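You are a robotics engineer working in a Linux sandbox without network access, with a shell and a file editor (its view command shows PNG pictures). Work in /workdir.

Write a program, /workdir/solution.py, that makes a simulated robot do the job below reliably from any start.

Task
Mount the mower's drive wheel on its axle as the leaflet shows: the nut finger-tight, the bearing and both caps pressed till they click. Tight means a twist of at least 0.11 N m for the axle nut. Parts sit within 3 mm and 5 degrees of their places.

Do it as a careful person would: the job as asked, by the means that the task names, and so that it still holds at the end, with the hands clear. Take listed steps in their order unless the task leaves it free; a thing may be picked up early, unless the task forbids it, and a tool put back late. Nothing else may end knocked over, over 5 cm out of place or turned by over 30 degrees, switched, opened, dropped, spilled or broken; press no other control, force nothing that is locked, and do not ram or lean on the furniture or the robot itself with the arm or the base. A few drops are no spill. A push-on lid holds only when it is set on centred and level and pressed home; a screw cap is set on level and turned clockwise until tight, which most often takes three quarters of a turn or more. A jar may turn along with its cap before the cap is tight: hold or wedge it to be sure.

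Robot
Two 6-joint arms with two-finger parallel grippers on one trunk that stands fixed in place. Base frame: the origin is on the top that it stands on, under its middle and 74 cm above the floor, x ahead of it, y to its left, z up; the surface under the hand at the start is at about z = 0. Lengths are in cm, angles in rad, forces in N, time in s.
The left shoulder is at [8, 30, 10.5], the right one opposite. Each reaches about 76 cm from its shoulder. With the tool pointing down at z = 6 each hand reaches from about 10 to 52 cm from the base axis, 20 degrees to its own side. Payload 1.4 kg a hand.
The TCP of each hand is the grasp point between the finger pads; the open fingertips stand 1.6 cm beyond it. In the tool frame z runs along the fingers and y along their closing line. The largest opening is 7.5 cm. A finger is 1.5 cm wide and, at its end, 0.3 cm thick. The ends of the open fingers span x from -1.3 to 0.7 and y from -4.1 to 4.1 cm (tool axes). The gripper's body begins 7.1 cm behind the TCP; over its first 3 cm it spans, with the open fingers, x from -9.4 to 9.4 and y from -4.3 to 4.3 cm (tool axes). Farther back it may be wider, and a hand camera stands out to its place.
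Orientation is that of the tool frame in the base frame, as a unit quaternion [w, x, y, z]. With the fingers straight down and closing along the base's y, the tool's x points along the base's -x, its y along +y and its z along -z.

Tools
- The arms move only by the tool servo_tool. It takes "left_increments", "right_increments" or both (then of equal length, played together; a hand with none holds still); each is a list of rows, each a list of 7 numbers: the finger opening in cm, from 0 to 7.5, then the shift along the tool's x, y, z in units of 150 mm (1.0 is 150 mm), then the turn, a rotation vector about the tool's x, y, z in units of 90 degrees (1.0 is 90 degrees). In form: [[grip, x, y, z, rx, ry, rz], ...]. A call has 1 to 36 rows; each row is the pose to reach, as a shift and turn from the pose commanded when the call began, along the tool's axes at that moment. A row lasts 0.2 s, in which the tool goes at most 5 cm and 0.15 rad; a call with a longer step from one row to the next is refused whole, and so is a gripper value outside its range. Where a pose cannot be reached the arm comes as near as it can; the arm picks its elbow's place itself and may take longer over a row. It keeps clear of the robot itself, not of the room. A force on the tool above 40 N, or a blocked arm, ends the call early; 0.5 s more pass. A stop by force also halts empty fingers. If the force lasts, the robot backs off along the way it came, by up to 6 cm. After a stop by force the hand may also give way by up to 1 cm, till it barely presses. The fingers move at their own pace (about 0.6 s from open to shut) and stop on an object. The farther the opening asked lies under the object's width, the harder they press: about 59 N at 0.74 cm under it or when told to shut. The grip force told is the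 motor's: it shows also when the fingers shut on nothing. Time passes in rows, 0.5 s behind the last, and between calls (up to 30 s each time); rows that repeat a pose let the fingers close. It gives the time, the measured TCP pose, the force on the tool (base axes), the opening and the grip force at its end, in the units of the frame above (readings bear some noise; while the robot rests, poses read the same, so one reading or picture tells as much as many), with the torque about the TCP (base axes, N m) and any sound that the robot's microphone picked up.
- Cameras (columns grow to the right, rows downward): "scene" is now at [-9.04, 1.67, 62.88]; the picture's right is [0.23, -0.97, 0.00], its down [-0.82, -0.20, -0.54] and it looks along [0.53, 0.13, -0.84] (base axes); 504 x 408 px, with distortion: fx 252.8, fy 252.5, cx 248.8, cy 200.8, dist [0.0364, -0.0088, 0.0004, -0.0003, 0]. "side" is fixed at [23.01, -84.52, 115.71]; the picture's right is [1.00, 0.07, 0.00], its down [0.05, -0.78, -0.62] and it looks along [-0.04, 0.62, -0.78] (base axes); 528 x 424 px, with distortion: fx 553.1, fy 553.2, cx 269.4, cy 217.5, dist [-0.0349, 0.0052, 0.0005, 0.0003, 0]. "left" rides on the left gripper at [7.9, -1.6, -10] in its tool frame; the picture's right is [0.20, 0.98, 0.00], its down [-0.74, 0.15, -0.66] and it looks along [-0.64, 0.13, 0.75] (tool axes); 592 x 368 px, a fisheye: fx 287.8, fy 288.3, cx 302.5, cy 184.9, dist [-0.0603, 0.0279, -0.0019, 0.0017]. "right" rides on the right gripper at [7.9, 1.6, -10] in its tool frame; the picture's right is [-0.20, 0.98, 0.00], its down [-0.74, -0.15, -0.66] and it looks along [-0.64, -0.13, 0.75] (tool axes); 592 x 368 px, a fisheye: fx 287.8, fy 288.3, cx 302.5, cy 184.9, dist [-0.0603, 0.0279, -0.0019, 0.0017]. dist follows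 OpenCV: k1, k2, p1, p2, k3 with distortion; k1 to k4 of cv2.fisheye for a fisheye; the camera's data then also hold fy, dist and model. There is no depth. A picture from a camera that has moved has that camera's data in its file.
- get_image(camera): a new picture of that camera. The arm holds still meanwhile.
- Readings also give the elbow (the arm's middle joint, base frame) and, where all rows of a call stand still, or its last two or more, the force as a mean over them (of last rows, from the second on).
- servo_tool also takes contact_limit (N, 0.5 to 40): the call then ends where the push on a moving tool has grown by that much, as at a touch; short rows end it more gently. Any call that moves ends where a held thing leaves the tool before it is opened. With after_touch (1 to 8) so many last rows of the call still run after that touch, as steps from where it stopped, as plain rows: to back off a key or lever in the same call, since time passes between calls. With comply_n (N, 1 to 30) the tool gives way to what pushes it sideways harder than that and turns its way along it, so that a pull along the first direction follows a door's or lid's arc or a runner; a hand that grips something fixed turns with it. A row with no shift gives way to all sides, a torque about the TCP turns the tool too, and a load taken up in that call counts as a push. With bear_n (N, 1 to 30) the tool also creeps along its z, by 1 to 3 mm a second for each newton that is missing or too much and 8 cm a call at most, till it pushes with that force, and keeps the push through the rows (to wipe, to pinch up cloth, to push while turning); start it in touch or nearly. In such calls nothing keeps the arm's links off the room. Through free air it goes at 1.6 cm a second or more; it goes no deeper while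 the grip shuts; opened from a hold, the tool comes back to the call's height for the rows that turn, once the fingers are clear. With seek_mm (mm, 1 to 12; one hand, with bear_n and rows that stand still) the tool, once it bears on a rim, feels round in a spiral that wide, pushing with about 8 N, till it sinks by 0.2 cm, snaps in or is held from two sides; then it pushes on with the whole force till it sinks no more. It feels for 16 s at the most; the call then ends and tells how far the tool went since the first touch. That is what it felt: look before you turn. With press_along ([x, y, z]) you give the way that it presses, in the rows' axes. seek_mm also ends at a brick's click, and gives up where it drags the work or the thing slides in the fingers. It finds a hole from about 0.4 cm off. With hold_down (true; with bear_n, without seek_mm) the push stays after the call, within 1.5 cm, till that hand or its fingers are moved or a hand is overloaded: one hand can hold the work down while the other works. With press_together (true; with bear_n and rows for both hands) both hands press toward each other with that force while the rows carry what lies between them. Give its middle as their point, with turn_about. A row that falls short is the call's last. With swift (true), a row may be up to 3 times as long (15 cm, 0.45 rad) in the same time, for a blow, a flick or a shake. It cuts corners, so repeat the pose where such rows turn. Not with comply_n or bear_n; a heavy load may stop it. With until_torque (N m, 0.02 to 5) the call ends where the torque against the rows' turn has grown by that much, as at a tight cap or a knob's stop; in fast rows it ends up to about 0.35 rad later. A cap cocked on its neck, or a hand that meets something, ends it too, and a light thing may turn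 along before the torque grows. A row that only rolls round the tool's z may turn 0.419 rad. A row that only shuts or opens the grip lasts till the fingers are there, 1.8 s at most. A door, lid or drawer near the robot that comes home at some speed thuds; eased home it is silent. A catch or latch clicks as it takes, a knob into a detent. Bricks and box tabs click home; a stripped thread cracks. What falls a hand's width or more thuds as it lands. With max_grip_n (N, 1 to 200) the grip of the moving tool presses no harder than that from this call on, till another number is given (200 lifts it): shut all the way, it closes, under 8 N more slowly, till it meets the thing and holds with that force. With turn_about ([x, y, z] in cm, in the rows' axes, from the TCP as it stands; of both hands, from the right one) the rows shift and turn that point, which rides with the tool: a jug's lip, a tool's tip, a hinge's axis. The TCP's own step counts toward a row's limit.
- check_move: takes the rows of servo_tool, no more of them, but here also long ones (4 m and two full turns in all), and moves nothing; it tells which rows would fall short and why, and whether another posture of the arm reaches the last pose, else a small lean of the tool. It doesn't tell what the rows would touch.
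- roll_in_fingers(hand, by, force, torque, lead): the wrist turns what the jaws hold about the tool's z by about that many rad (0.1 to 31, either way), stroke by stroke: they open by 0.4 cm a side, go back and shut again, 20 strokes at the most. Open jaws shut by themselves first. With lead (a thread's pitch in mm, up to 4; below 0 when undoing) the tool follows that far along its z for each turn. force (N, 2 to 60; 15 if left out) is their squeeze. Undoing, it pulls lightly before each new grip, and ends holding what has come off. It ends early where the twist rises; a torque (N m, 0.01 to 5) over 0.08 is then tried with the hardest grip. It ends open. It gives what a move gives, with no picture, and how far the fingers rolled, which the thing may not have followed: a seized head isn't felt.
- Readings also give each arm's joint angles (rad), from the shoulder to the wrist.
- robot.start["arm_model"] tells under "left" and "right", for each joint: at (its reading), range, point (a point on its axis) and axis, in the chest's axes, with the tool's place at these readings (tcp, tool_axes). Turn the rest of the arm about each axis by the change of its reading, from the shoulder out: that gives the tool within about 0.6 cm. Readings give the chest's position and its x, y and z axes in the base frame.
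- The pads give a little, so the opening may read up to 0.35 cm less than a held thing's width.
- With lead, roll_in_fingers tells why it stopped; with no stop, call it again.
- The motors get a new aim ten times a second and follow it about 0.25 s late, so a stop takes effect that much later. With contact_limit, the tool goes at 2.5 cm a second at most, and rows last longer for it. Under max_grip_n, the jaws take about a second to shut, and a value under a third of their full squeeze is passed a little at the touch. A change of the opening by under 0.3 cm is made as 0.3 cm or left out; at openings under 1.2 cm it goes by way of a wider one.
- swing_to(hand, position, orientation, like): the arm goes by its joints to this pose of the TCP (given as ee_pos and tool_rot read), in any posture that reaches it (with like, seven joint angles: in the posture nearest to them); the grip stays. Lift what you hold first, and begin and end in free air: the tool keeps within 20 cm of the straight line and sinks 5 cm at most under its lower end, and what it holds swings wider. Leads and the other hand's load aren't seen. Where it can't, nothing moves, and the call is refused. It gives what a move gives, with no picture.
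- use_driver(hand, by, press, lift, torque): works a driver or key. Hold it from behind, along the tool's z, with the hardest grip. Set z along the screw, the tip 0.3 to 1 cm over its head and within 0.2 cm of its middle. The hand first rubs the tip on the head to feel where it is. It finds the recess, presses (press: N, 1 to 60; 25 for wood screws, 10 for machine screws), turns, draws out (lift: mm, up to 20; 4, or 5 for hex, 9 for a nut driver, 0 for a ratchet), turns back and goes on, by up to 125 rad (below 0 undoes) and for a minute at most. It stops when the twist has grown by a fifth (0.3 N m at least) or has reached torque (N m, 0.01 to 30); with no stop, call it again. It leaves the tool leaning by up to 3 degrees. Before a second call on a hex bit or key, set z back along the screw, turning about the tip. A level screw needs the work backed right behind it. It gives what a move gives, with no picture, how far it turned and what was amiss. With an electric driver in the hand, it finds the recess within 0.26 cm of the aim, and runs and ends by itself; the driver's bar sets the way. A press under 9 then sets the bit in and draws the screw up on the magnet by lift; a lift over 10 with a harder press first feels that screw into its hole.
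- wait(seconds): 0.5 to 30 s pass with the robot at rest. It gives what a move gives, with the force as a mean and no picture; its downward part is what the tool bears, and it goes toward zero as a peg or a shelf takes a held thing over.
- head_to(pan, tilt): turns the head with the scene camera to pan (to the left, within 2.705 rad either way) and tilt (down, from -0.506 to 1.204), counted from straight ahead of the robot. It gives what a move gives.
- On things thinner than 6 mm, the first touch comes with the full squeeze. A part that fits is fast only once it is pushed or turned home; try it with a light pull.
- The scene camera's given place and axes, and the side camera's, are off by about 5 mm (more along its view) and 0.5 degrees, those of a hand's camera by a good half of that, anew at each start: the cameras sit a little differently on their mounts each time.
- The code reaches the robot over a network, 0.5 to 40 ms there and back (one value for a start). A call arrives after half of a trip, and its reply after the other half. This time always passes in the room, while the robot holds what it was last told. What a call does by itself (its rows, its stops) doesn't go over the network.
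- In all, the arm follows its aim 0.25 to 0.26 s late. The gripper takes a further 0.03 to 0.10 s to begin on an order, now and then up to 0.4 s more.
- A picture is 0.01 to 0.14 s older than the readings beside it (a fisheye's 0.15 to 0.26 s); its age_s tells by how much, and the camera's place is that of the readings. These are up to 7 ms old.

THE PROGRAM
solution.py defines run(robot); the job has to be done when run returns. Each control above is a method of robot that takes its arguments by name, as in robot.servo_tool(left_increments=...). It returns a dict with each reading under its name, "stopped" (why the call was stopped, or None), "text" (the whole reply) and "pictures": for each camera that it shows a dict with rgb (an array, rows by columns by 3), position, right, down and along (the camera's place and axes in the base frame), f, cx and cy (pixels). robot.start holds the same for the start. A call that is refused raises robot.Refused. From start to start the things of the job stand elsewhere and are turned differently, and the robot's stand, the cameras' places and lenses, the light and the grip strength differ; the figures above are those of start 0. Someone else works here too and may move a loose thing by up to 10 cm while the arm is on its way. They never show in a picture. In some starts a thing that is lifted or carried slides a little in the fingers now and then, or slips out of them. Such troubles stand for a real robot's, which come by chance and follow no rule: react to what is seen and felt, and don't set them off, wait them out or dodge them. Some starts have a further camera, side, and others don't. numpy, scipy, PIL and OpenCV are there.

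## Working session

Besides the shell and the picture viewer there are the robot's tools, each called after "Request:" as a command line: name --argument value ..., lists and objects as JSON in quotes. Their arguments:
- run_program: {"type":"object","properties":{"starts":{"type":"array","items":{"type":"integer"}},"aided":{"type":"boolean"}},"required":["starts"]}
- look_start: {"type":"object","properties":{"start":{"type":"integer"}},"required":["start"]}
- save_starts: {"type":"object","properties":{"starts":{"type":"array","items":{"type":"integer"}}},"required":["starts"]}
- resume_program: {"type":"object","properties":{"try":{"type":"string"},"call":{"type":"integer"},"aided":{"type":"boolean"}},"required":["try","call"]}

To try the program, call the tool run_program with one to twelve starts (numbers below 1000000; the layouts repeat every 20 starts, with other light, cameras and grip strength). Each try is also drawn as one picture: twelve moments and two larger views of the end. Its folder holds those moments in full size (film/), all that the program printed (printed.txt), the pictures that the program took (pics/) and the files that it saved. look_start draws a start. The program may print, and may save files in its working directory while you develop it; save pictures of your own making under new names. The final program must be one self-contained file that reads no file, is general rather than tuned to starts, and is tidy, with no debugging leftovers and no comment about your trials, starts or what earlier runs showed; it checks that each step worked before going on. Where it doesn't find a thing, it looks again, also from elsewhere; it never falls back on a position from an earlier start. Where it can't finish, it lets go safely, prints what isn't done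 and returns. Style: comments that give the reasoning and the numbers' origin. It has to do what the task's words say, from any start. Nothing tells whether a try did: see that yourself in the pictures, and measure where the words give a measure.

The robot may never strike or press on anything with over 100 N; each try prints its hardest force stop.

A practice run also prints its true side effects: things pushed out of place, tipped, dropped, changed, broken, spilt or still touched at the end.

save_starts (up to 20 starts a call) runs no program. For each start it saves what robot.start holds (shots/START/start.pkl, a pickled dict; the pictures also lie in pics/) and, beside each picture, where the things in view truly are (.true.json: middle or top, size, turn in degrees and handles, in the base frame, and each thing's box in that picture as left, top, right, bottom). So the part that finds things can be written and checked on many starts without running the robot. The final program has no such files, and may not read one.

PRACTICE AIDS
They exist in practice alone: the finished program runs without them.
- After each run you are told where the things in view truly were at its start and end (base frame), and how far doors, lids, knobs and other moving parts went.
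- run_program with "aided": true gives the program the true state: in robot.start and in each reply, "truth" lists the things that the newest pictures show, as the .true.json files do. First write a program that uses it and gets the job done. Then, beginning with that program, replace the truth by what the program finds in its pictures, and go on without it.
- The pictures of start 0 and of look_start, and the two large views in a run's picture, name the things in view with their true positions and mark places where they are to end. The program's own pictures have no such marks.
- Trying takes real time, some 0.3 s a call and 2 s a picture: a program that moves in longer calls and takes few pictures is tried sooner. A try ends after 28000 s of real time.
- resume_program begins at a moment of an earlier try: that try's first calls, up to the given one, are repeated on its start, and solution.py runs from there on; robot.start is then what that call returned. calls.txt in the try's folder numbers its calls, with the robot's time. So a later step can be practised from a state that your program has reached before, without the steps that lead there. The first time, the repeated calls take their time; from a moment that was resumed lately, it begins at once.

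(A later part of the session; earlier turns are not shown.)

```bash
cd /workdir; cat src/d_room.py src/e_finding.py src/f_bench.py
```

```text
# ---------------------------------------------------------------- room to move

CELL = .25
MAP_CORNER, MAP_SHAPE = np.array([-30., -95.]), (480, 760)


def cells(points):
    i, j = np.moveaxis(((points[..., :2] - MAP_CORNER) / CELL).round().astype(int), -1, 0)
    return i.clip(0, MAP_SHAPE[0] - 1), j.clip(0, MAP_SHAPE[1] - 1)


def paint(heights, points):
    """Raises a height map to the top of a convex body."""
    patch = np.zeros(MAP_SHAPE, np.uint8)
    cv2.fillConvexPoly(patch, cv2.convexHull(np.transpose(cells(points)[::-1]).astype(np.int32)), 1)
    np.maximum(heights, patch * np.float32(points[:, 2].max()), out=heights)


def swollen(heights, margin):
    """The same things, wider and higher by a margin; the bare bench stays as it is."""
    size = 2 * int(round(margin / CELL)) + 1
    wide = cv2.dilate(heights, cv2.getStructuringElement(cv2.MORPH_ELLIPSE, (size, size)))
    return np.where(wide > 0, wide + margin, 0)


def overlap(heights, poses, points):
    """How deep (cm) the points reach into the height map, for each pose."""
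    P = put(poses, points)
    return (heights[cells(P)] - P[..., 2]).max(-1).clip(0, 8)


def hand_points(opening, load=None, hold=None):
    bodies = finger_bodies(opening) + [PALM, WRIST]
    if load:
        bodies += [put(hold, ring(r * share, z0, 6 + int(4 * r))) for r, z0, _ in load.shape for share in (.5, .75, 1)]
    return np.concatenate(bodies)


def leaned(T, bearing, lean):
    """The tool tipped so that its fingers point away from the arm's foot."""
    axis = np.stack([np.sin(bearing), -np.cos(bearing), 0 * bearing], -1)
    T = np.broadcast_to(T, np.shape(lean) + (4, 4))
    return frame(T[..., :3, 3], axis * np.asarray(lean)[..., None]) @ frame(-T[..., :3, 3]) @ T


def travel(arm, goal, heights):
    """To a pose in free air, by the route that best keeps clear: up, drawn in, round, out and down."""
    first, (last, room) = arm.aim - arm.lag, arm.reach(goal)
    if room < 0:
        raise Trouble(f'the {arm.side} arm cannot reach {goal[:3, 3].round(1)}')
    levels, radii, leans = np.meshgrid([0, 8, 12, 15.5, 19, 24], [99, 42, 34, 27, 21], rad([0, 8, 16, 25, 40, 55]), indexing='ij')
    vias = []
    for end in (arm.true_pose(first), goal):
        way = end[:2, 3] - arm.foot
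        shift = np.concatenate([np.minimum(radii / norm(way) - 1, 0)[..., None] * way, (levels - end[2, 3]).clip(0)[..., None]], -1)
        q, room = arm.reach(leaned(frame(shift) @ end, arm.bearing(end[:3, 3]), leans))
        least = (room > .03).argmax(-1)[..., None]               # the least lean that reaches it
        vias.append(np.take_along_axis(q, least[..., None], -2)[(room > .03).any(-1), 0])
    points = hand_points(arm.grip, arm.load, arm.hold)
    maps = [(swollen(heights, margin), weight) for margin, weight in ((.25, 60), (1.5, 8), (3., .7))]

    def cost(a, b, count):
        poses = arm.true_pose(np.linspace(*np.broadcast_arrays(a, b), count))
        length = norm(np.diff(poses[..., :3, 3], axis=0), axis=-1).sum(0) + 4 * norm(a - b, axis=-1)
        low = (1.5 - put(poses, points)[..., 2].min(-1)).clip(0)
        return length * (1 + (20 * low + sum(w * overlap(m, poses, points) for m, w in maps)).mean(0))

    out, back = cost(first, vias[0], 10), cost(vias[1], last, 10)
    routes = [(cost(first, last, 40), [last])]
    for i in np.argsort(out)[:14]:
        across = out[i] + cost(vias[0][i], vias[1], 20) + back
        routes.append((across.min(), [vias[0][i], vias[1][across.argmin()], last]))
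    price, route = min(routes, key=lambda r: r[0])
    arm.job.log('  travel', arm.side, round(price), [np.round(arm.true_pose(q)[:3, 3], 1).tolist() for q in route])  # DBG
    arm.lag = np.zeros(6)
    arm.follow(route, 2.5 if arm.load else 3.5, rest=2)
    if norm((arm.pose - goal)[:3, 3]) > 4:
        arm.aim = arm.angles
        raise Trouble(f'the {arm.side} arm fell short of {goal[:3, 3].round(1)}')


# ---------------------------------------------------------------- finding things by their colour

STEP = 2 * CELL
GRID = np.stack(np.meshgrid(*(c + STEP * np.arange(n // 2) for c, n in zip(MAP_CORNER, MAP_SHAPE)), 0., indexing='ij'), -1)[:, :, 0]
# Each part's mean colour against the wood (see Plan), and how far that varies with view and gloss.
COLOURS = {SHIELD: ((-.21, -.20, -.45), (.04, .04, .15)), GEAR: ((-.17, -.15, -.3), (.05, .05, .25)),
           PINION_CAP: ((.3, .52, .25), (.13, .22, .22)), WHEEL: ((-.22, -.19, .53), (.05, .05, .22)),
           BEARING: ((-.17, -.14, .12), (.04, .04, .24)), NUT: ((0., .48, -.14), (.06, .17, .3)),
           HUB_CAP: ((1.05, -.21, -.15), (.25, .08, .4))}


def ramp(value, zero, one):
    return np.clip((value - zero) / (one - zero), 0, 1)


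def mean_over(values, weights, inner, outer):
    """Weighted mean over a ring (radii in cm) round each cell, and the share of the ring that had weight."""
    a = STEP * np.arange(-int(outer / STEP) - 1, int(outer / STEP) + 2)
    r = np.hypot(a, a[:, None])
    kernel = ramp(r, outer + STEP / 2, outer - STEP / 2) * (ramp(r, inner - STEP / 2, inner + STEP / 2) if inner else 1)
    kernel, weights = np.float32(kernel / kernel.sum()), np.float32(weights)
    share = cv2.filter2D(weights, -1, kernel)
    return cv2.filter2D(values * weights[..., None], -1, kernel) / np.maximum(share, .02)[..., None], share


def peaks(values, apart):
    return values >= cv2.dilate(np.float32(values), np.ones((2 * int(apart / STEP) + 1,) * 2)) - 1e-6


class Plan:
    """A picture laid flat on the bench.

    Colours are logarithms (red over green, green over blue, brightness) counted from those of the
    bare wood, which makes them independent of the light and of the camera's colour cast."""

    def __init__(self, cam, known=()):
        self.cam, self.eye = cam, cam.pose[:3, 3]
        light = np.log(cv2.GaussianBlur(cam.rgb, (0, 0), 1.2 if cam.fisheye else .6) + 4)
        tones = np.dstack([light[..., 0] - light[..., 1], light[..., 1] - light[..., 2], light.mean(-1)])
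        uv = cam.project(GRID)
        self.seen = cam.sees(uv) & (norm(GRID - self.eye, axis=-1) < 2.6 * self.eye[2])
        self.seen &= sample(cam.cover(known), uv, cv2.INTER_NEAREST) == 0
        # The wood is the reddest large surface before the robot.
        ahead = sample(tones, uv)[self.seen & (norm(GRID - (10, 0, 0), axis=-1) < 62) & (GRID[..., 0] > -10)]
        if len(ahead):
            tones -= np.median(ahead[ahead[:, 0] > np.percentile(ahead[:, 0], 90) - .15], axis=0)
        self.tones = sample(tones, uv)
        # Grey things and walls lie 0.2 under the wood in red; the pegboard is 0.2 yellower.
        red, yellow, _ = cv2.split(cv2.GaussianBlur(tones, (0, 0), 1.))
        pegboard = cv2.GaussianBlur((yellow - red).clip(-.2, .25), (0, 0), 2.5) > .105
        self.wood_pixels = np.uint8((red > -.125) & (red < .2) & (np.abs(yellow - red) < .2) & ~pegboard)
        self.wood = self.seen & (sample(self.wood_pixels, uv, cv2.INTER_NEAREST) > 0)

    def beneath(self, cell, height):
        """The place (x, y) of something this high that covers a cell."""
        return (self.eye + (cell - self.eye) * (1 - height / self.eye[2]))[..., :2]

    def spots(self, part):
        """Patches of the part's size and colour with wood round them, as (likeness, place)."""
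        colour, give = np.array(COLOURS[part])
        height = part.height * (1 if part is WHEEL else .6)      # the wheel shows by its light top
        radius = part.radius / (1 - height / self.eye[2])
        inside, visible = mean_over(self.tones, self.seen, 0, .8 * radius)
        clear = radius + .6 * part.height + .5
        around, wood = mean_over(self.tones, self.wood, clear, clear + 2)
        wood += .75 * (1 - mean_over(self.tones, self.seen, clear, clear + 2)[1])    # what is hidden may be wood
        seen, wanted = (inside - around) / give, colour / give
        strength = seen @ wanted / (wanted @ wanted)
        likeness = ramp(wood, .5, .97) * ramp(visible, .3, .85) * ramp(strength, .3, .6)
        likeness *= np.exp(-((seen - wanted) ** 2).sum(-1) / 10)
        found = peaks(strength * (likeness > .03), part.radius + 1) & (likeness > .03)
        return list(zip(likeness[found], self.beneath(GRID[found], height)))

    def board(self):
        """The best fit of the base round the reddest patches: one of them is its arm."""
        red = mean_over(self.tones * self.seen[..., None], np.ones_like(self.seen), 0, 4.5)[0][..., 0]
        found = peaks(red, 5) & (red > .1)
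        tries = []
        for middle in self.beneath(GRID[found][np.argsort(-red[found])[:4]], ARM_TOP):
            for yaw in rad(np.arange(0, 360, 4)):
                T = flat(*middle, yaw) @ flat(-SHAFT_X / 2, 0)
                tries.append(scan(self.cam, T, base_edges(self.cam.eye(T)), lattice(1.6, .4)))
        if tries:
            return Fit(self.cam, base_edges, max(tries, key=lambda t: t[0])[1], np.r_[1, 1, .01, rad([.05, .05, 3])], (3, 2, 1.5))


def map_clutter(plans, bodies):
    """How high the things on and round the bench may be, leaving out these known bodies.

    A ray that ends on wood met nothing on its way, so whatever stands on a cell ends under the
    lowest such ray. Cells that no picture shows are taken to be like the nearest that one does."""
    levels = np.array([0, 1, 2, 3.5, 5, 7, 9, 12, 15, 19, 24, 30, 38, 50])
    seen, free = np.zeros((2, len(levels) - 1) + GRID.shape[:2], bool)
    for plan in plans:
        # Small patches of wood colour are pictures on a leaflet or glints on a can.
        _, labels, sizes, _ = cv2.connectedComponentsWithStats(cv2.morphologyEx(plan.wood_pixels, cv2.MORPH_OPEN, np.ones((4, 4))))
        bare = np.uint8((labels > 0) & (sizes[labels, cv2.CC_STAT_AREA] > 500)) | plan.cam.cover(bodies)
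        for k, z in enumerate(levels[:-1]):
            uv = plan.cam.project(GRID + z * UP)
            sees = plan.cam.sees(uv)
            seen[k] |= sees
            free[k] |= sees & (sample(bare, uv, cv2.INTER_NEAREST) > 0)
    heights = ((seen & ~np.logical_or.accumulate(free)) * levels[1:, None, None]).max(0)
    heights = heights[tuple(distance_transform_edt(~seen[0], return_distances=False, return_indices=True))]
    heights = cv2.morphologyEx(np.float32(heights), cv2.MORPH_OPEN, np.ones((2, 2)))       # drops specks of grain
    return heights.repeat(2, 0).repeat(2, 1)


# ---------------------------------------------------------------- what is on the bench

LOOSE = np.r_[[1.] * 3, [rad(3)] * 3]            # how far a fit may move a thing that is only roughly known
SURE = np.r_[[.15] * 3, [rad(.4)] * 3]           # ... and one that is known from the calibrated arm
FITS = .55                                       # share of edges that a true fit has; on bare wood it is 0.2


def outward(arm, bearing, radius, z, turn=np.eye(4)):
    """A tool pose this far out from the arm's foot, with the least lean that reaches it, or None."""
    T = flat(*arm.foot, bearing) @ frame((radius, 0, z)) @ turn @ DOWN
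    poses = leaned(T, np.array(bearing), rad(np.arange(0, 60, 4)))
    reached = arm.reach(poses)[1] > .06
    return poses[reached.argmax()] if reached.any() else None


def locate(cam, part, pose, reach, turns=(0,), give=.3):
    """Fits a part that stands level within `reach` of a pose, turned by about one of `turns`."""
    pose = scan(cam, pose, part.edges(cam.eye(pose)), lattice(reach, max(.07, reach / 30)))[1]
    tries = [scan(cam, T, part.edges(cam.eye(T)), lattice(.21, .07)) for T in pose @ frame(turn=np.outer(turns, UP))]
    return Fit(cam, part.edges, max(tries, key=lambda t: t[0])[1], np.r_[[give] * 3, rad([.5, .5, 4 if part.repeat else .01])])


class Bench:
    """The robot with what it knows of the bench: the base, the parts and the room to move."""

    def __init__(self, robot):
        self.robot, self.reply, self.clicks = robot, robot.start, 0
        self.arms = [Arm(self, side, robot.start) for side in ('left', 'right')]
        self.main = self.busy = None     # the arm that mounts; the arm that is not parked
        self.base = None
        self.last_look = None            # the main arm's angles, and the base's pose before its camera then
        self.places, self.mounted = {}, set()                # where the loose parts lie; those that are on their seats
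        self.sightings = {part: [] for part in PARTS}        # (likeness, place) from all pictures
        self.misses = {part: [] for part in PARTS}           # places where a close look did not find it
        self.overview, self.movables = [], []                # the head's first pictures and the parts in them
        self.clutter = np.zeros(MAP_SHAPE, np.float32)

    def call(self, name, **arguments):
        try:
            reply = getattr(self.robot, name)(**arguments)
        except self.robot.Refused as refusal:
            raise Trouble(f'{name} was refused: {refusal}') from None
        if 'left_ee_pos' in reply:
            self.reply = reply
        self.note(name, arguments, reply)  # DBG
        self.clicks += 'snap' in str(reply.get('heard'))
        return reply

    def seat(self, part):
        """Where a part belongs. Counting from the last close look takes out the arm's error thereabouts."""
        base = self.main.camera_pose(self.last_look[0]) @ self.last_look[1] if self.last_look else self.base.pose
        return base @ part.place

    def fixtures(self):
        """Bodies of the low, fixed things: the feet of pole and arms, the base and what is mounted on it."""
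        bodies = [np.r_[ring(6, 0), ring(5, 2)]] + [box((-4.7, 4.7), (-10.5, 10.5), (0, .5)) + (*arm.foot, 0) for arm in self.arms]
        if self.base:
            bodies += [put(self.base.pose, body) for body in (
                box(BOARD_X, BOARD_Y, (0, BOARD_TOP)), np.r_[ring(.6, 0), ring(.6, AXLE_TOP)],
                ring(.6, SHAFT_TOP) + (SHAFT_X, 0, 0), ring(1.6, BOARD_TOP + 1.6) + (3.4, -11.3, 0))]    # the last: the lever's knob
        return bodies + [body for part in self.mounted for body in part.bodies(self.base.pose @ part.place)]

    def heights(self, arm, without=None):
        """The height map of all that this arm has to keep clear of."""
        other, = (a for a in self.arms if a is not arm)
        bodies = self.fixtures() + other.bodies() + [ring(5, 15) + (*arm.foot, 0), box((-16, 0), (-2, 2), [50])]     # with the pole
        bodies += [body for part, place in self.places.items() if part is not without for body in part.bodies(place.pose)]
        heights = self.clutter.copy()
        for body in bodies:
            paint(heights, body)
        return heights

    def park(self, arm):
        """Draws an arm in and turns it as far to its own side as the room allows."""
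        heights, points = self.heights(arm), hand_points(arm.grip)
        poses = np.array([outward(arm, np.sign(arm.foot[1]) * rad(a), 20, 15) for a in range(75, -1, -15)])
        travel(arm, poses[(overlap(swollen(heights, 3.5), poses, points) + np.arange(6) / 10).argmin()], heights)
        self.busy = None

    def use(self, arm):
        """Gives one arm the bench: the other stands aside."""
        if self.busy not in (arm, None):
            self.park(self.busy)
        self.busy = arm

    # ---- finding things

    def look_around(self):
        for pan in (0, .8, -.8):
            self.call('head_to', pan=pan, tilt=.95)
            cam = Camera(self.call('get_image', camera='scene')['pictures']['scene'])
            cam.hide(body for arm in self.arms for body in arm.bodies(.7))
            self.record(None, cam)  # DBG
            yield cam

    def look_everywhere(self):
        """Pictures from ever more places: from the hand as it is, from the head, then from both hands all round."""
        if self.busy:
            yield self.busy.look()
        yield from self.look_around()
        for arm in self.arms:
            heights = self.heights(arm)
            for bearing in np.sign(arm.foot[1]) * rad([60, 30, 0, -35, -70, -105]):
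                goal = outward(arm, bearing, 20, 16)
                if goal is not None and overlap(swollen(heights, 2), goal, hand_points(7.5)) == 0:
                    self.use(arm)
                    arm.grip = 7.5
                    travel(arm, goal, self.heights(arm))
                    yield arm.look()
        if self.busy:
            self.park(self.busy)
        yield from self.look_around()

    def search(self, cam):
        """Notes whatever looks like a part in a picture."""
        plan = Plan(cam, self.fixtures())
        for part in PARTS:
            if part not in self.mounted:
                self.sightings[part] += [(likeness, at) for likeness, at in plan.spots(part)
                                         if min(norm(at - arm.foot) for arm in self.arms) < 64]
        return plan

    def best_guess(self, part):
        """The likeliest sighting; one that another part fits better or that was tried in vain counts less."""
        def worth(likeness, at):
            rival = any(l > likeness and norm(p - at) < 1.5 for other in PARTS if other not in self.mounted
                        for l, p in self.sightings[other] if other is not part)
            return likeness * (.8 if rival else 1) * .5 ** sum(norm(p - at) < 2 for p in self.misses[part])
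        return max(((worth(*s), s[1]) for s in self.sightings[part]), key=lambda s: s[0], default=(0, None))

    def believe(self, part, at):
        self.log('believe', part.name, np.round(at, 1), round(self.best_guess(part)[0], 2))  # DBG
        self.places[part] = Place(*at)
        self.movables += part.bodies(flat(*at), 1.)

    def find(self, part):
        """Settles on a place for a part; the longer the search, the weaker a sighting will do."""
        if part in self.places:
            return
        pictures = self.look_everywhere()
        for enough in np.linspace(.75, .05, 20):
            if self.best_guess(part)[0] > enough:
                self.believe(part, self.best_guess(part)[1])
                self.clutter = map_clutter(self.overview, self.fixtures() + self.movables)
                return
            cam = next(pictures, None)
            if cam:
                self.search(cam)
        raise Trouble(f'the {part.name} is nowhere to be seen')

    def take_stock(self):
        for part in PARTS:
            worth, at = self.best_guess(part)
            if worth > .7 and part not in self.places:
                self.believe(part, at)
        self.clutter = map_clutter(self.overview, self.fixtures() + self.movables)

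    def survey(self):
        """Maps the bench with the arms in two postures, finds the base, and calibrates both arms on it."""
        self.overview = [self.search(cam) for cam in self.look_around()]
        self.take_stock()
        for arm in self.arms:
            self.park(arm)
        cams = [plan.cam for plan in self.overview] + list(self.look_around())
        for cam in chain(cams[3:4], cams, self.look_everywhere()):
            fit = Plan(cam).board()
            if fit and fit.share > .7 and fit.seen > .7:
                break
        else:
            raise Trouble('the base with the axle is nowhere to be seen')
        self.show(cam, 'board', fit)  # DBG
        # From here on all places are counted as this picture has them.
        self.base = Place(*fit.pose[:2, 3], yaw_of(fit.pose), spread=(.05, .05, rad(1)))
        self.sightings, self.places = {part: [] for part in PARTS}, {}
        self.overview = [self.search(cam) for cam in cams]
        self.take_stock()
        other, self.main = sorted(self.arms, key=lambda arm: -norm(arm.foot - self.base.at[:2]))
        self.measure_arm(other, Place(*self.base.at, spread=self.base.spread))
        self.measure_arm(self.main, self.base)
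        self.take_stock()
        self.find(WHEEL)                 # the only part that is tall enough to be in a hand's way

    # ---- close looks

    def measure_arm(self, arm, base):
        """Looks at the base from several sides to learn how the arm differs from its readings."""
        self.use(arm)
        heights, cams, axle = self.heights(arm), [], base.pose[:3, 3]
        distance = norm(axle[:2] - arm.foot)
        for back, aside, z, yaw, lean, tip in ((0, 0, 15, 0, 0, 0), (5, 0, 20, 0, 25, 0), (0, 5, 14, -20, 0, 12),
                                               (0, 0, 13.5, -70, 0, 0), (10, 0, 12, 0, 0, 0), (0, 0, 13.5, 70, 0, 0)):
            turn = frame((0, aside, 0), rad([-tip, -lean, 0])) @ flat(0, 0, rad(yaw) * (1 if distance < 42 else .5))
            goal = outward(arm, arm.bearing(axle), max(min(distance, 38) - back, 17), z, turn)
            if goal is None or overlap(swollen(heights, 1.5), goal, hand_points(7.5)) > 0:
                continue
            travel(arm, goal, heights)
            cam = arm.look()
            cams.append(cam)
            wide = not arm.views
            tries = [scan(cam, base.pose @ flat(0, 0, yaw), base_edges(cam.eye(base.pose)), lattice(5. if wide else 1.6, .2), 2)
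                     for yaw in rad([-9, -6, -3, 0, 3, 6, 9] if wide else [-1.5, 1.5])]
            fit = Fit(cam, base_edges, max(tries, key=lambda t: t[0])[1], LOOSE, (8, 6, 4, 3, 2, 1.5))
            self.show(cam, 'base', fit)  # DBG
            if fit.share > FITS:
                arm.learn(cam, fit, base)
                self.see_fingers(arm, cam)
                arm.calibrate()
        if arm is self.main and not arm.views:
            raise Trouble('the hand camera does not make out the base')
        for cam in cams:
            self.search(arm.placed(cam))

    def see_fingers(self, arm, cam):
        """The fingers' outline tells how the camera really sits on its mount."""
        cam.hidden[:] = 0
        model = finger_edges(cam.opening)
        start = scan(cam, cam.tool, model, lattice(.7, .05, (-.5, -.25, 0, .25, .5)))[1]
        fit = Fit(cam, lambda eye: model, start, np.r_[[.3] * 3, [rad(.1)] * 3])
        self.show(cam, 'fingers', fit)  # DBG
        if fit.share > .65:
            arm.learn(cam, fit, None)

    def sight(self, arm, part, first):
        """Checks that a loose part lies under the hand, and corrects its place."""
        cam, place = arm.look(), self.places[part]
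        if first:
            fit = locate(cam, part, place.pose, 2.3 + part.radius / 4, np.arange(0, part.repeat + .01, rad(5)))
        else:
            fit = locate(cam, part, place.pose, .5)
        self.show(cam, part.name, fit)  # DBG
        if fit.share < FITS or fit.seen < .4:
            self.misses[part].append(self.places.pop(part).at[:2])
            self.search(cam)
            raise Trouble(f'the {part.name} is not where it was seen')
        if first:
            place = self.places[part] = Place(*fit.pose[:2, 3], yaw_of(fit.pose), spread=(1, 1, .2))
        arm.learn(cam, fit, place)
        arm.calibrate()

    def see_load(self, arm, cam, sideways=.05):
        """Where the part really sits in the fingers: it may have slid, most likely downward."""
        part, pose = arm.load, cam.tool @ arm.hold
        if not arm.holds:
            raise Trouble(f"the {part.name} is not gripped: the opening is {arm.read('opening')} cm")
        spread = np.r_[sideways, sideways, .15, rad([1, 1, 3 if part.repeat else .01])]
        slid = scan(cam, pose, part.edges(cam.eye(pose)), np.outer(np.arange(-.8, .2, .04), UP))[1]
        fit = max((Fit(cam, part.edges, start, spread) for start in (pose, slid)), key=lambda fit: fit.share)
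        self.log('  load moved', np.round(twist(inv(pose) @ fit.pose) * [1, 1, 1, 57.3, 57.3, 57.3], 2), 'opening', cam.opening)  # DBG
        self.show(cam, 'held ' + part.name, fit)  # DBG
        if fit.share > .4:
            arm.hold = inv(cam.tool) @ fit.pose

    def see_assembly(self, cam, doubtful=None):
        """Learns from a picture how the base (or the wheel that covers it) really stands before the main hand."""
        arm = self.main
        if arm.load:
            cam.hide(arm.load.bodies(cam.tool @ arm.hold, .1))
        place, edges, above = np.eye(4), base_edges, PARTS
        if WHEEL in self.mounted and WHEEL is not doubtful:
            place, edges, above = WHEEL.place, WHEEL.edges, [BEARING, NUT, HUB_CAP]
            cam.hide([put(self.base.pose, np.r_[ring(.7, AXLE_TOP - 2), ring(.7, AXLE_TOP)])])
        cam.hide(body for part in above if part in self.mounted for body in part.bodies(self.seat(part), .15))
        fit = Fit(cam, edges, self.base.pose @ place, SURE, (6, 4, 3, 2, 1.5))
        self.log('  seat moved', np.round(twist(inv(self.base.pose @ place) @ fit.pose) * [1, 1, 1, 57.3, 57.3, 57.3], 2), fit.agree.sum())  # DBG
        self.show(cam, 'seat', fit)  # DBG
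        if fit.share > .5 and fit.agree.sum() > 25:
            self.last_look = cam.angles, inv(cam.pose) @ fit.pose @ inv(place)
```

```bash
cd /workdir; cat src/g_job.py
```

```text
# ---------------------------------------------------------------- the job

ATTEMPTS = 7                         # for each part
PITCH, NUT_TURNS = .15, 6            # the nut runs free for six turns, then stops hard
TIGHT = .33                          # N m as read: three times what is asked, as up to 0.1 of it is the wrist's friction


def grasp_pose(tips, yaw, lean=0.):
    """The tool in a part's frame: fingertips astride its axis at this height, tipped about the closing line."""
    yaw, lean = np.broadcast_arrays(yaw, lean)
    tips = frame(np.multiply.outer(tips + .65 * np.sin(lean), UP), np.multiply.outer(yaw, UP))
    return tips @ frame(turn=np.multiply.outer(lean, [0, -1, 0])) @ DOWN @ frame(-TIP * UP)


def spun(T, angles):
    return T @ frame(turn=np.multiply.outer(angles, UP))


def cheapest(options, price):
    return options[np.unravel_index(price.argmin(), price.shape)]


def strain(arm, poses, rises, heights, opening):
    """A price for working at these tool poses and the given heights above them: joints near their ends, little room."""
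    q, room = arm.reach(np.stack([raised(poses, rise) for rise in rises]))
    price = np.where(room.min(0) > .02, 1 / (room.min(0).clip(0) + .05) + 1.5 * np.abs(q[0, ..., 5]), np.inf)
    can, points = np.isfinite(price), hand_points(opening)
    for margin, weight in ((.25, 100), (1., 12), (2.5, 1.5)):
        price[can] += weight * overlap(swollen(heights, margin), poses[can], points)
    return price


class Job(Bench):
    def __init__(self, robot):
        super().__init__(robot)
        self.nut_turns = NUT_TURNS       # those still to go
        self.done = []

    def seat_strain(self, part, tools):
        return strain(self.main, tools, (0, AXLE_TOP + 1 - part.seat), self.heights(self.main, part), part.opening - 1)

    # ---- fetching a part

    def grasps(self, arm, part):
        """The ways to grip a part (by lean and by turn) with the price of picking it up so."""
        leans = rad([0, 8, 16, 24, 32, 40])[:, None]
        yaws = np.pi / 2 + np.arange(0, 2 * np.pi - .01, np.pi / 3 if part is NUT else np.pi / 12)      # the nut by its flats
        grasps = grasp_pose(part.tips, yaws, leans)
        price = strain(arm, self.places[part].pose @ grasps, (0, part.height - part.tips + 3), self.heights(arm, part), part.opening)
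        return grasps, price + np.degrees(leans) / 3

    def spare_places(self, arm, part):
        """Free patches of bench where the main arm can work with its fingers straight down, with their prices."""
        spots = lattice(36, 3)[:, :2] + self.main.foot
        distance = norm(spots - self.main.foot, axis=1)
        room = CELL * cv2.distanceTransform(np.uint8(self.heights(arm, part) == 0), cv2.DIST_L2, 5)[cells(spots)] - part.radius
        good = (distance > 19) & (distance < 36) & (spots[:, 0] > 6 + part.radius) & (room > 1.2)
        price = np.abs(distance - 27) / 2 + 1.5 * (6 - room).clip(0) + norm(spots - self.base.at[:2], axis=1) / 5
        return frame(np.c_[spots, 0 * distance][good]), price[good]

    def choose(self, part, arms, ferried):
        """Arm and grasp for a part, and whether it can go on so. If not, it is first moved to a spare place."""
        options = []
        if self.main in arms:
            grasps, price = self.grasps(self.main, part)
            placing = self.seat_strain(part, self.seat(part) @ grasps)
            # Only the shield must go on at one turn; the nut is turned with the fingers straight down.
            price = price + (placing if part is SHIELD else placing.min(1, keepdims=True))
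            price[1 if part is NUT else 3:] = np.inf
            options.append((price.min() - min(placing.min(), 50), self.main, cheapest(grasps, price), True))
        if not ferried and not (options and options[0][0] < 25):
            for arm in arms:
                grasps, price = self.grasps(arm, part)
                spots, comfort = self.spare_places(arm, part)
                putting = strain(arm, spots[:, None, None] @ grasps[:, ::2], (0, 3), self.heights(arm, part), part.opening)
                price = price + (putting.min(2) + comfort[:, None]).min(0, initial=np.inf)[:, None]
                options.append((price.min(), arm, cheapest(grasps, price), False))
        self.log('choose', part.name, [(round(o[0]), o[1].side, o[3]) if o[0] < 1e9 else None for o in options])  # DBG
        price, arm, grasp, direct = min(options, key=lambda option: option[0])
        if not np.isfinite(price):
            self.misses[part].append(self.places.pop(part).at[:2])
            raise Trouble(f'the {part.name} lies out of reach')
        return arm, grasp, direct

    def fetch(self, part):
        """Gets a part into the main hand."""
        above = part.height - part.tips + .7             # the fingertips clear its top
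        for ferried in (False, True):
            self.find(part)
            arm, grasp, _ = self.choose(part, [self.main] if ferried else [arm for arm in self.arms if arm.views], ferried)
            self.use(arm)
            arm.grip = part.opening
            travel(arm, raised(self.places[part].pose @ grasp, above + 2.3), self.heights(arm))
            self.sight(arm, part, True)
            _, grasp, direct = self.choose(part, [arm], ferried)         # now its place and turn are known
            travel(arm, raised(self.places[part].pose @ grasp, above + 1), self.heights(arm))
            arm.settle(raised(self.places[part].pose @ grasp, above), .2, 2)
            self.sight(arm, part, False)
            self.pick(arm, part, grasp)
            if direct:
                return
            self.put_down(arm)

    def pick(self, arm, part, grasp):
        place = self.places[part]
        arm.settle(place.pose @ grasp, .1)
        arm.fingers(0)
        arm.load, arm.hold = part, inv(arm.pose) @ place.pose
        self.see_load(arm, arm.look(), .2)
        del self.places[part]
        for seen in self.sightings.values():
            seen[:] = [s for s in seen if norm(s[1] - place.at[:2]) > part.radius + 1]
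        self.sightings[part].clear()
        arm.lift(3)
        self.see_load(arm, arm.look())

    def let_go(self, arm, rise):
        arm.fingers(arm.read('opening') + 1.3)
        arm.load = None
        arm.lift(rise)

    def put_down(self, arm):
        """Lays the held part on a spare place."""
        part, heights = arm.load, self.heights(arm)
        spots, price = self.spare_places(arm, part)
        targets = spun(spots[:, None], rad(np.arange(0, 360, 20)))
        price = price[:, None] + strain(arm, targets @ inv(arm.hold), (0, 3), heights, part.opening)
        if part is SHIELD:               # turned about as it will be mounted
            price += 2 * np.abs(wrap(yaw_of(targets) - self.base.at[2]))
        if not np.isfinite(price).any():
            raise Trouble(f'there is no room to put the {part.name} down')
        target = cheapest(targets, price)
        travel(arm, raised(target @ inv(arm.hold), 2.5), heights)
        self.see_load(arm, arm.look())
        self.lower(arm, target, [1.3, .6], True)
        self.lower(arm, target, [-.3])
        pose = arm.pose @ arm.hold
        self.places[part] = Place(*pose[:2, 3], yaw_of(pose))
        self.let_go(arm, part.height - part.tips + 2.5)

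    # ---- setting a part on

    def lower(self, arm, seat, heights, steer=False):
        """Takes the held part down through these heights over a seat; gives the height that it got to."""
        for height in heights:
            goal = seat @ frame(height * UP) @ inv(arm.hold)
            arm.line(goal, .5, rest=1)
            self.log(f'  lower {height:.2f} at', np.round(twist(inv(seat) @ arm.pose @ arm.hold) * [1, 1, 1, 57.3, 57.3, 57.3], 2), 'F', arm.read('force'))  # DBG
            if steer:
                arm.steer(arm.reach(goal)[0], .6)
        return self.height(arm, seat)

    def height(self, arm, seat):
        return (inv(seat) @ arm.pose @ arm.hold)[2, 3]

    def hover(self, part):
        """Brings the held part over its seat, just clear of where it enters; gives that seat as the hand sees it."""
        arm, turn = self.main, 0.
        if part is not SHIELD:
            turns = rad(np.arange(0, 360, 10))
            tools = spun(self.seat(part), turns) @ inv(arm.hold)
            price = self.seat_strain(part, tools)
            if part is NUT:              # with the wrist wound back for a long first stroke
                price -= 4 * arm.reach(tools)[0][:, 5].clip(None, 1.8)
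            turn = cheapest(turns, price)
        over = max(part.entry + 2.2, AXLE_TOP + 1 - part.seat if part in (WHEEL, HUB_CAP) else 0)
        travel(arm, raised(spun(self.seat(part), turn), over) @ inv(arm.hold), self.heights(arm))
        # Going down in short steps keeps the joints' friction one-sided, so that it can be steered out.
        for gaps in ([1.7, 1.25, .9], [.6, .35]):
            cam = arm.look()
            self.see_load(arm, cam)
            self.see_assembly(cam)
            seat = spun(self.seat(part), turn)
            self.lower(arm, seat, part.entry + np.array(gaps), True)
        return seat

    def rub(self, seat, height, radius, turn=0.):
        """Circles the held part round under a light push, so that it drops in if it sits on a rim."""
        arm, a = self.main, np.linspace(0, 2 * np.pi, 13)
        circle = frame(np.c_[radius * np.cos(a), radius * np.sin(a), 0 * a + height], np.outer(turn * np.sin(a), UP))
        poses = seat @ np.r_[circle, [frame(height * UP)]] @ inv(arm.hold)
        arm.follow(arm.reach(poses)[0], .2, .02, rest=1)
        self.log(f'  rub {radius} {turn:.2f} at', np.round(twist(inv(seat) @ arm.pose @ arm.hold) * [1, 1, 1, 57.3, 57.3, 57.3], 2), 'F', arm.read('force'))  # DBG

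    def slide_on(self, seat, entry, rubs):
        """Takes the held part past the height where it enters."""
        arm, low = self.main, max(entry - 1.1, -.5)
        self.lower(arm, seat, [entry - .1, low])
        for rub in [*rubs, None]:
            if self.height(arm, seat) < entry - .5:
                return
            if rub:
                self.rub(seat, low, *rub)
        raise Trouble(f'the {arm.load.name} does not slide on')

    def press(self):
        """Presses ever harder (the fits take 5 to 25 N) and tells whether it clicked."""
        arm = self.main
        for force in (10, 16, 22, 28, 34):
            if self.clicks:
                break
            arm.bear(force)
            self.log('  press', force, np.round(twist(arm.pose), 2), 'F', arm.read('force'), arm.read('torque'), 'clicks', self.clicks)  # DBG
        arm.bear(1)
        return self.clicks > 0

    def set_on(self, part, earlier_tries):
        """Puts the held part on its seat and lets go; the caps are pressed home in the same grip."""
        arm, seat = self.main, self.hover(part)
        self.clicks = 0
        if part.entry > .5 and part is not NUT:
            self.slide_on(seat, part.entry, [(.3,), (.5,), (.75,)])
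        else:                            # these enter too little to tell it by their height
            self.lower(arm, seat, part.entry + np.array([0, -.4, -.9]))
            if earlier_tries:
                self.rub(seat, part.entry - .9, .45)
        if part is SHIELD:               # its side hole has to pass over the shaft
            self.lower(arm, seat, [SHAFT_TOP - part.seat + 1.5, SHAFT_TOP - part.seat + .5], True)
            self.slide_on(seat, SHAFT_TOP - part.seat, [(0, rad(2.5)), (0, rad(6))])
        if part is NUT:
            return self.start_nut(seat)
        # The bearing is let go 0.6 cm early, where the fingertips meet the hub; it drops the rest.
        rest = .6 if part is BEARING else 0
        height = self.lower(arm, seat, [rest - .6])
        for _ in range(2):
            if height > rest + .5:       # the wheel's teeth may sit on the pinion's
                self.rub(seat, rest - .4, .2, rad(8))
                height = self.height(arm, seat)
        if height > rest + .5:
            raise Trouble(f'the {part.name} stops {height:.1f} cm over its seat')
        if part in (PINION_CAP, HUB_CAP) and not self.press() and earlier_tries < 2:
            raise Trouble(f'the {part.name} does not click')
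        self.let_go(arm, max(AXLE_TOP - part.seat, part.height) - part.tips - rest + 1.5)

    def inspect(self, part):
        """Looks at the assembly from over the axle; gives the part's pose if it is on its seat, else None."""
        arm = self.main
        self.use(arm)
        self.mounted.add(part)
        arm.grip = 7.5
        travel(arm, outward(arm, arm.bearing(self.base.pose[:3, 3]), norm(self.base.at[:2] - arm.foot), 13.5), self.heights(arm))
        cam = arm.look()
        self.see_assembly(cam, part)
        pose = self.seat(part)
        if part in (BEARING, NUT):       # these may still stand up to 1 cm high
            pose = scan(arm.placed(cam), pose, part.edges(cam.eye(pose)), np.outer(np.arange(0, 1.1, .04), UP))[1]
        fit = locate(arm.placed(cam), part, pose, .25, np.arange(0, part.repeat + .01, rad(5)) if part is not SHIELD else [0], .1)
        self.show(cam, 'seated ' + part.name, fit)  # DBG
        self.log('  seated', np.round(twist(inv(self.seat(part)) @ fit.pose) * [1, 1, 1, 57.3, 57.3, 57.3], 2))  # DBG
        if fit.share > .45:
            return fit.pose
        self.mounted.remove(part)

    def press_top(self, part):
        """Presses a seated part home with the fingertips, which for the bearing stand astride the axle."""
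        arm, seat = self.main, self.seat(part)
        grasps = grasp_pose(part.height, rad(np.arange(0, 360, 10)))
        arm.hold = inv(cheapest(grasps, self.seat_strain(part, seat @ grasps)))
        arm.grip = 1.9 if part is BEARING else 0.
        travel(arm, raised(seat, 3) @ inv(arm.hold), self.heights(arm))
        self.lower(arm, seat, [2.3, 1.8, 1.3, .9], True)
        self.lower(arm, seat, [.3, -.6])
        clicked = self.press()
        arm.lift(3)
        if not clicked:
            raise Trouble(f'the {part.name} does not click')

    # ---- the nut

    def stroke(self, nut, start, end, pace=.12, **options):
        """Turns the hand about the nut's axis, clockwise from above for growing angles."""
        arm = self.main
        q, room = arm.reach(spun(nut, -np.linspace(start, end, 13)) @ inv(arm.hold))
        if room.min() < 0:
            raise Trouble('the wrist cannot turn so far')
        arm.follow(q, turn=pace, rest=1, **options)
        self.log(f'  stroke {np.degrees(start):.0f} {np.degrees(end):.0f}', np.round(twist(inv(nut) @ arm.pose @ arm.hold) * [1, 1, 1, 57.3, 57.3, 57.3], 2), arm.read('force'), arm.read('torque'), arm.read('opening'), 'j5', np.round(arm.angles[5], 2), np.round((arm.aim - arm.angles)[5] * 1e3))  # DBG

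    def start_nut(self, seat):
        """Gives the nut half a turn under a light push, and lets go once a light pull shows that it has caught."""
        arm = self.main
        nut = raised(seat, self.height(arm, seat))
        self.stroke(raised(nut, -.5), 0, np.pi)
        nut = spun(nut, -np.pi)
        if self.lower(arm, nut, [1.2]) > .45:
            raise Trouble('the axle nut has not caught its thread')
        self.lower(arm, nut, [0])
        self.let_go(arm, 2.5)
        self.nut_turns = NUT_TURNS - .5

    def tighten(self, seen):
        """Runs the nut down in strokes of a third of a turn, then draws it up by its torque."""
        arm, sweep, angle = self.main, rad(120), 0.
        arm.hold = inv(grasp_pose(NUT.tips + .05, np.pi / 2))
        flats = spun(self.seat(NUT), yaw_of(inv(self.seat(NUT)) @ seen) + rad(np.arange(0, 360, 60)))
        seat = cheapest(flats, np.abs(arm.reach(flats @ inv(arm.hold))[0][:, 5] - sweep / 2))
        nut = raised(seat, PITCH * max(self.nut_turns, 0))
        arm.grip = 3.3
        travel(arm, raised(nut, 2.5) @ inv(arm.hold), self.heights(arm))
        self.lower(arm, nut, [1.5, .7, 0], True)
        for _ in range(5 * NUT_TURNS):
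            arm.fingers(0)
            if abs(arm.read('opening') - NUT.width) > .4:
                raise Trouble('the axle nut is not between the fingers')
            try:                         # the arm halts 0.25 s late, so the last turns go slowly
                self.stroke(raised(nut, -.15), angle, sweep, .12 if self.nut_turns > 1.9 else .03, until_torque=.15)
            except Trouble:
                if self.draw_up():
                    return self.let_go(arm, 3)
                angle = min(-yaw_of(inv(nut) @ arm.pose @ arm.hold), sweep)
                continue
            self.nut_turns, angle = self.nut_turns - 1 / 3, 0.
            nut = raised(seat, PITCH * max(self.nut_turns, 0))
            arm.fingers(3.3)
            self.stroke(nut, sweep, 0)
            arm.steer(arm.reach(nut @ inv(arm.hold))[0], .4)
        raise Trouble('the axle nut does not come tight')

    def draw_up(self):
        """Turns the gripped nut on in small steps, each worth 0.1 N m on a tight nut; tells whether it got tight."""
        arm = self.main
        here, arm.lag = arm.pose, np.zeros(6)
        for angle in np.arange(2, 16) * .012:
            arm.follow([arm.reach(spun(here, angle))[0]], rest=3)
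            self.log('  draw', round(angle, 3), arm.read('torque'), arm.read('opening'), np.round((arm.aim - arm.angles)[5] * 1e3))  # DBG
            if arm.read('torque')[2] > TIGHT and abs(arm.read('opening') - NUT.width) < .4:
                arm.follow([arm.angles], rest=1)
                return True
        return False

    # ---- the steps in their order

    def recover(self):
        """Gets the working hand free after a mishap, keeping a part only if it is well gripped."""
        arm = self.busy
        if arm is None:
            return
        arm.follow([arm.angles - arm.lag], rest=1)
        if not arm.holds:
            arm.load = None
            arm.fingers(max(arm.read('opening') + 1.3, 3))
        pose = arm.pose
        lowest = (pose @ arm.hold)[2, 3] if arm.load else pose[2, 3] - TIP
        at_axle = self.base and norm(pose[:2, 3] - self.base.at[:2]) < 7
        arm.lift(np.clip((AXLE_TOP + 1 if at_axle else 4) - lowest, .5, 8))

    def mount(self, part):
        """One step of the leaflet. Each attempt begins from how things stand after the last."""
        tries, self.clicks = 0, 0
        for attempt in range(ATTEMPTS):
            try:
                if attempt:
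                    self.recover()
                if self.busy not in (self.main, None) and self.busy.load:
                    self.put_down(self.busy)
                pose = self.inspect(part) if tries and not self.main.load else None
                if pose is None:
                    if not self.main.load:
                        self.fetch(part)
                    tries += 1
                    self.set_on(part, tries - 1)
                    pose = self.inspect(part)
                if pose is None:
                    raise Trouble(f'the {part.name} is not on its seat')
                if part is NUT:
                    self.tighten(pose)
                elif part in (PINION_CAP, BEARING, HUB_CAP) and not self.clicks:
                    self.press_top(part)
                return self.done.append(part)
            except Trouble as trouble:
                print('Trouble:', trouble)
                self.log('TROUBLE', part.name, trouble)  # DBG
        raise Trouble(f'the {part.name} could not be mounted')

    def withdraw(self):
        """Leaves the hands empty and clear of the work."""
        self.recover()
        if self.busy and self.busy.load:
            self.put_down(self.busy)
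        if self.busy:
            self.park(self.busy)


def run(robot):
    job = Job(robot)
    try:
        job.survey()
        for part in PARTS:
            job.save('before_' + part.name.replace(' ', '_'))  # DBG
            job.mount(part)
    except Trouble as trouble:
        print('Stopped:', trouble)
    try:
        job.withdraw()
    except Trouble as trouble:
        print('The hands could not be put away:', trouble)
    left = [part.name for part in PARTS if part not in job.done]
    print('Not mounted: ' + ', '.join(left) if left else 'The drive wheel is mounted.')
```

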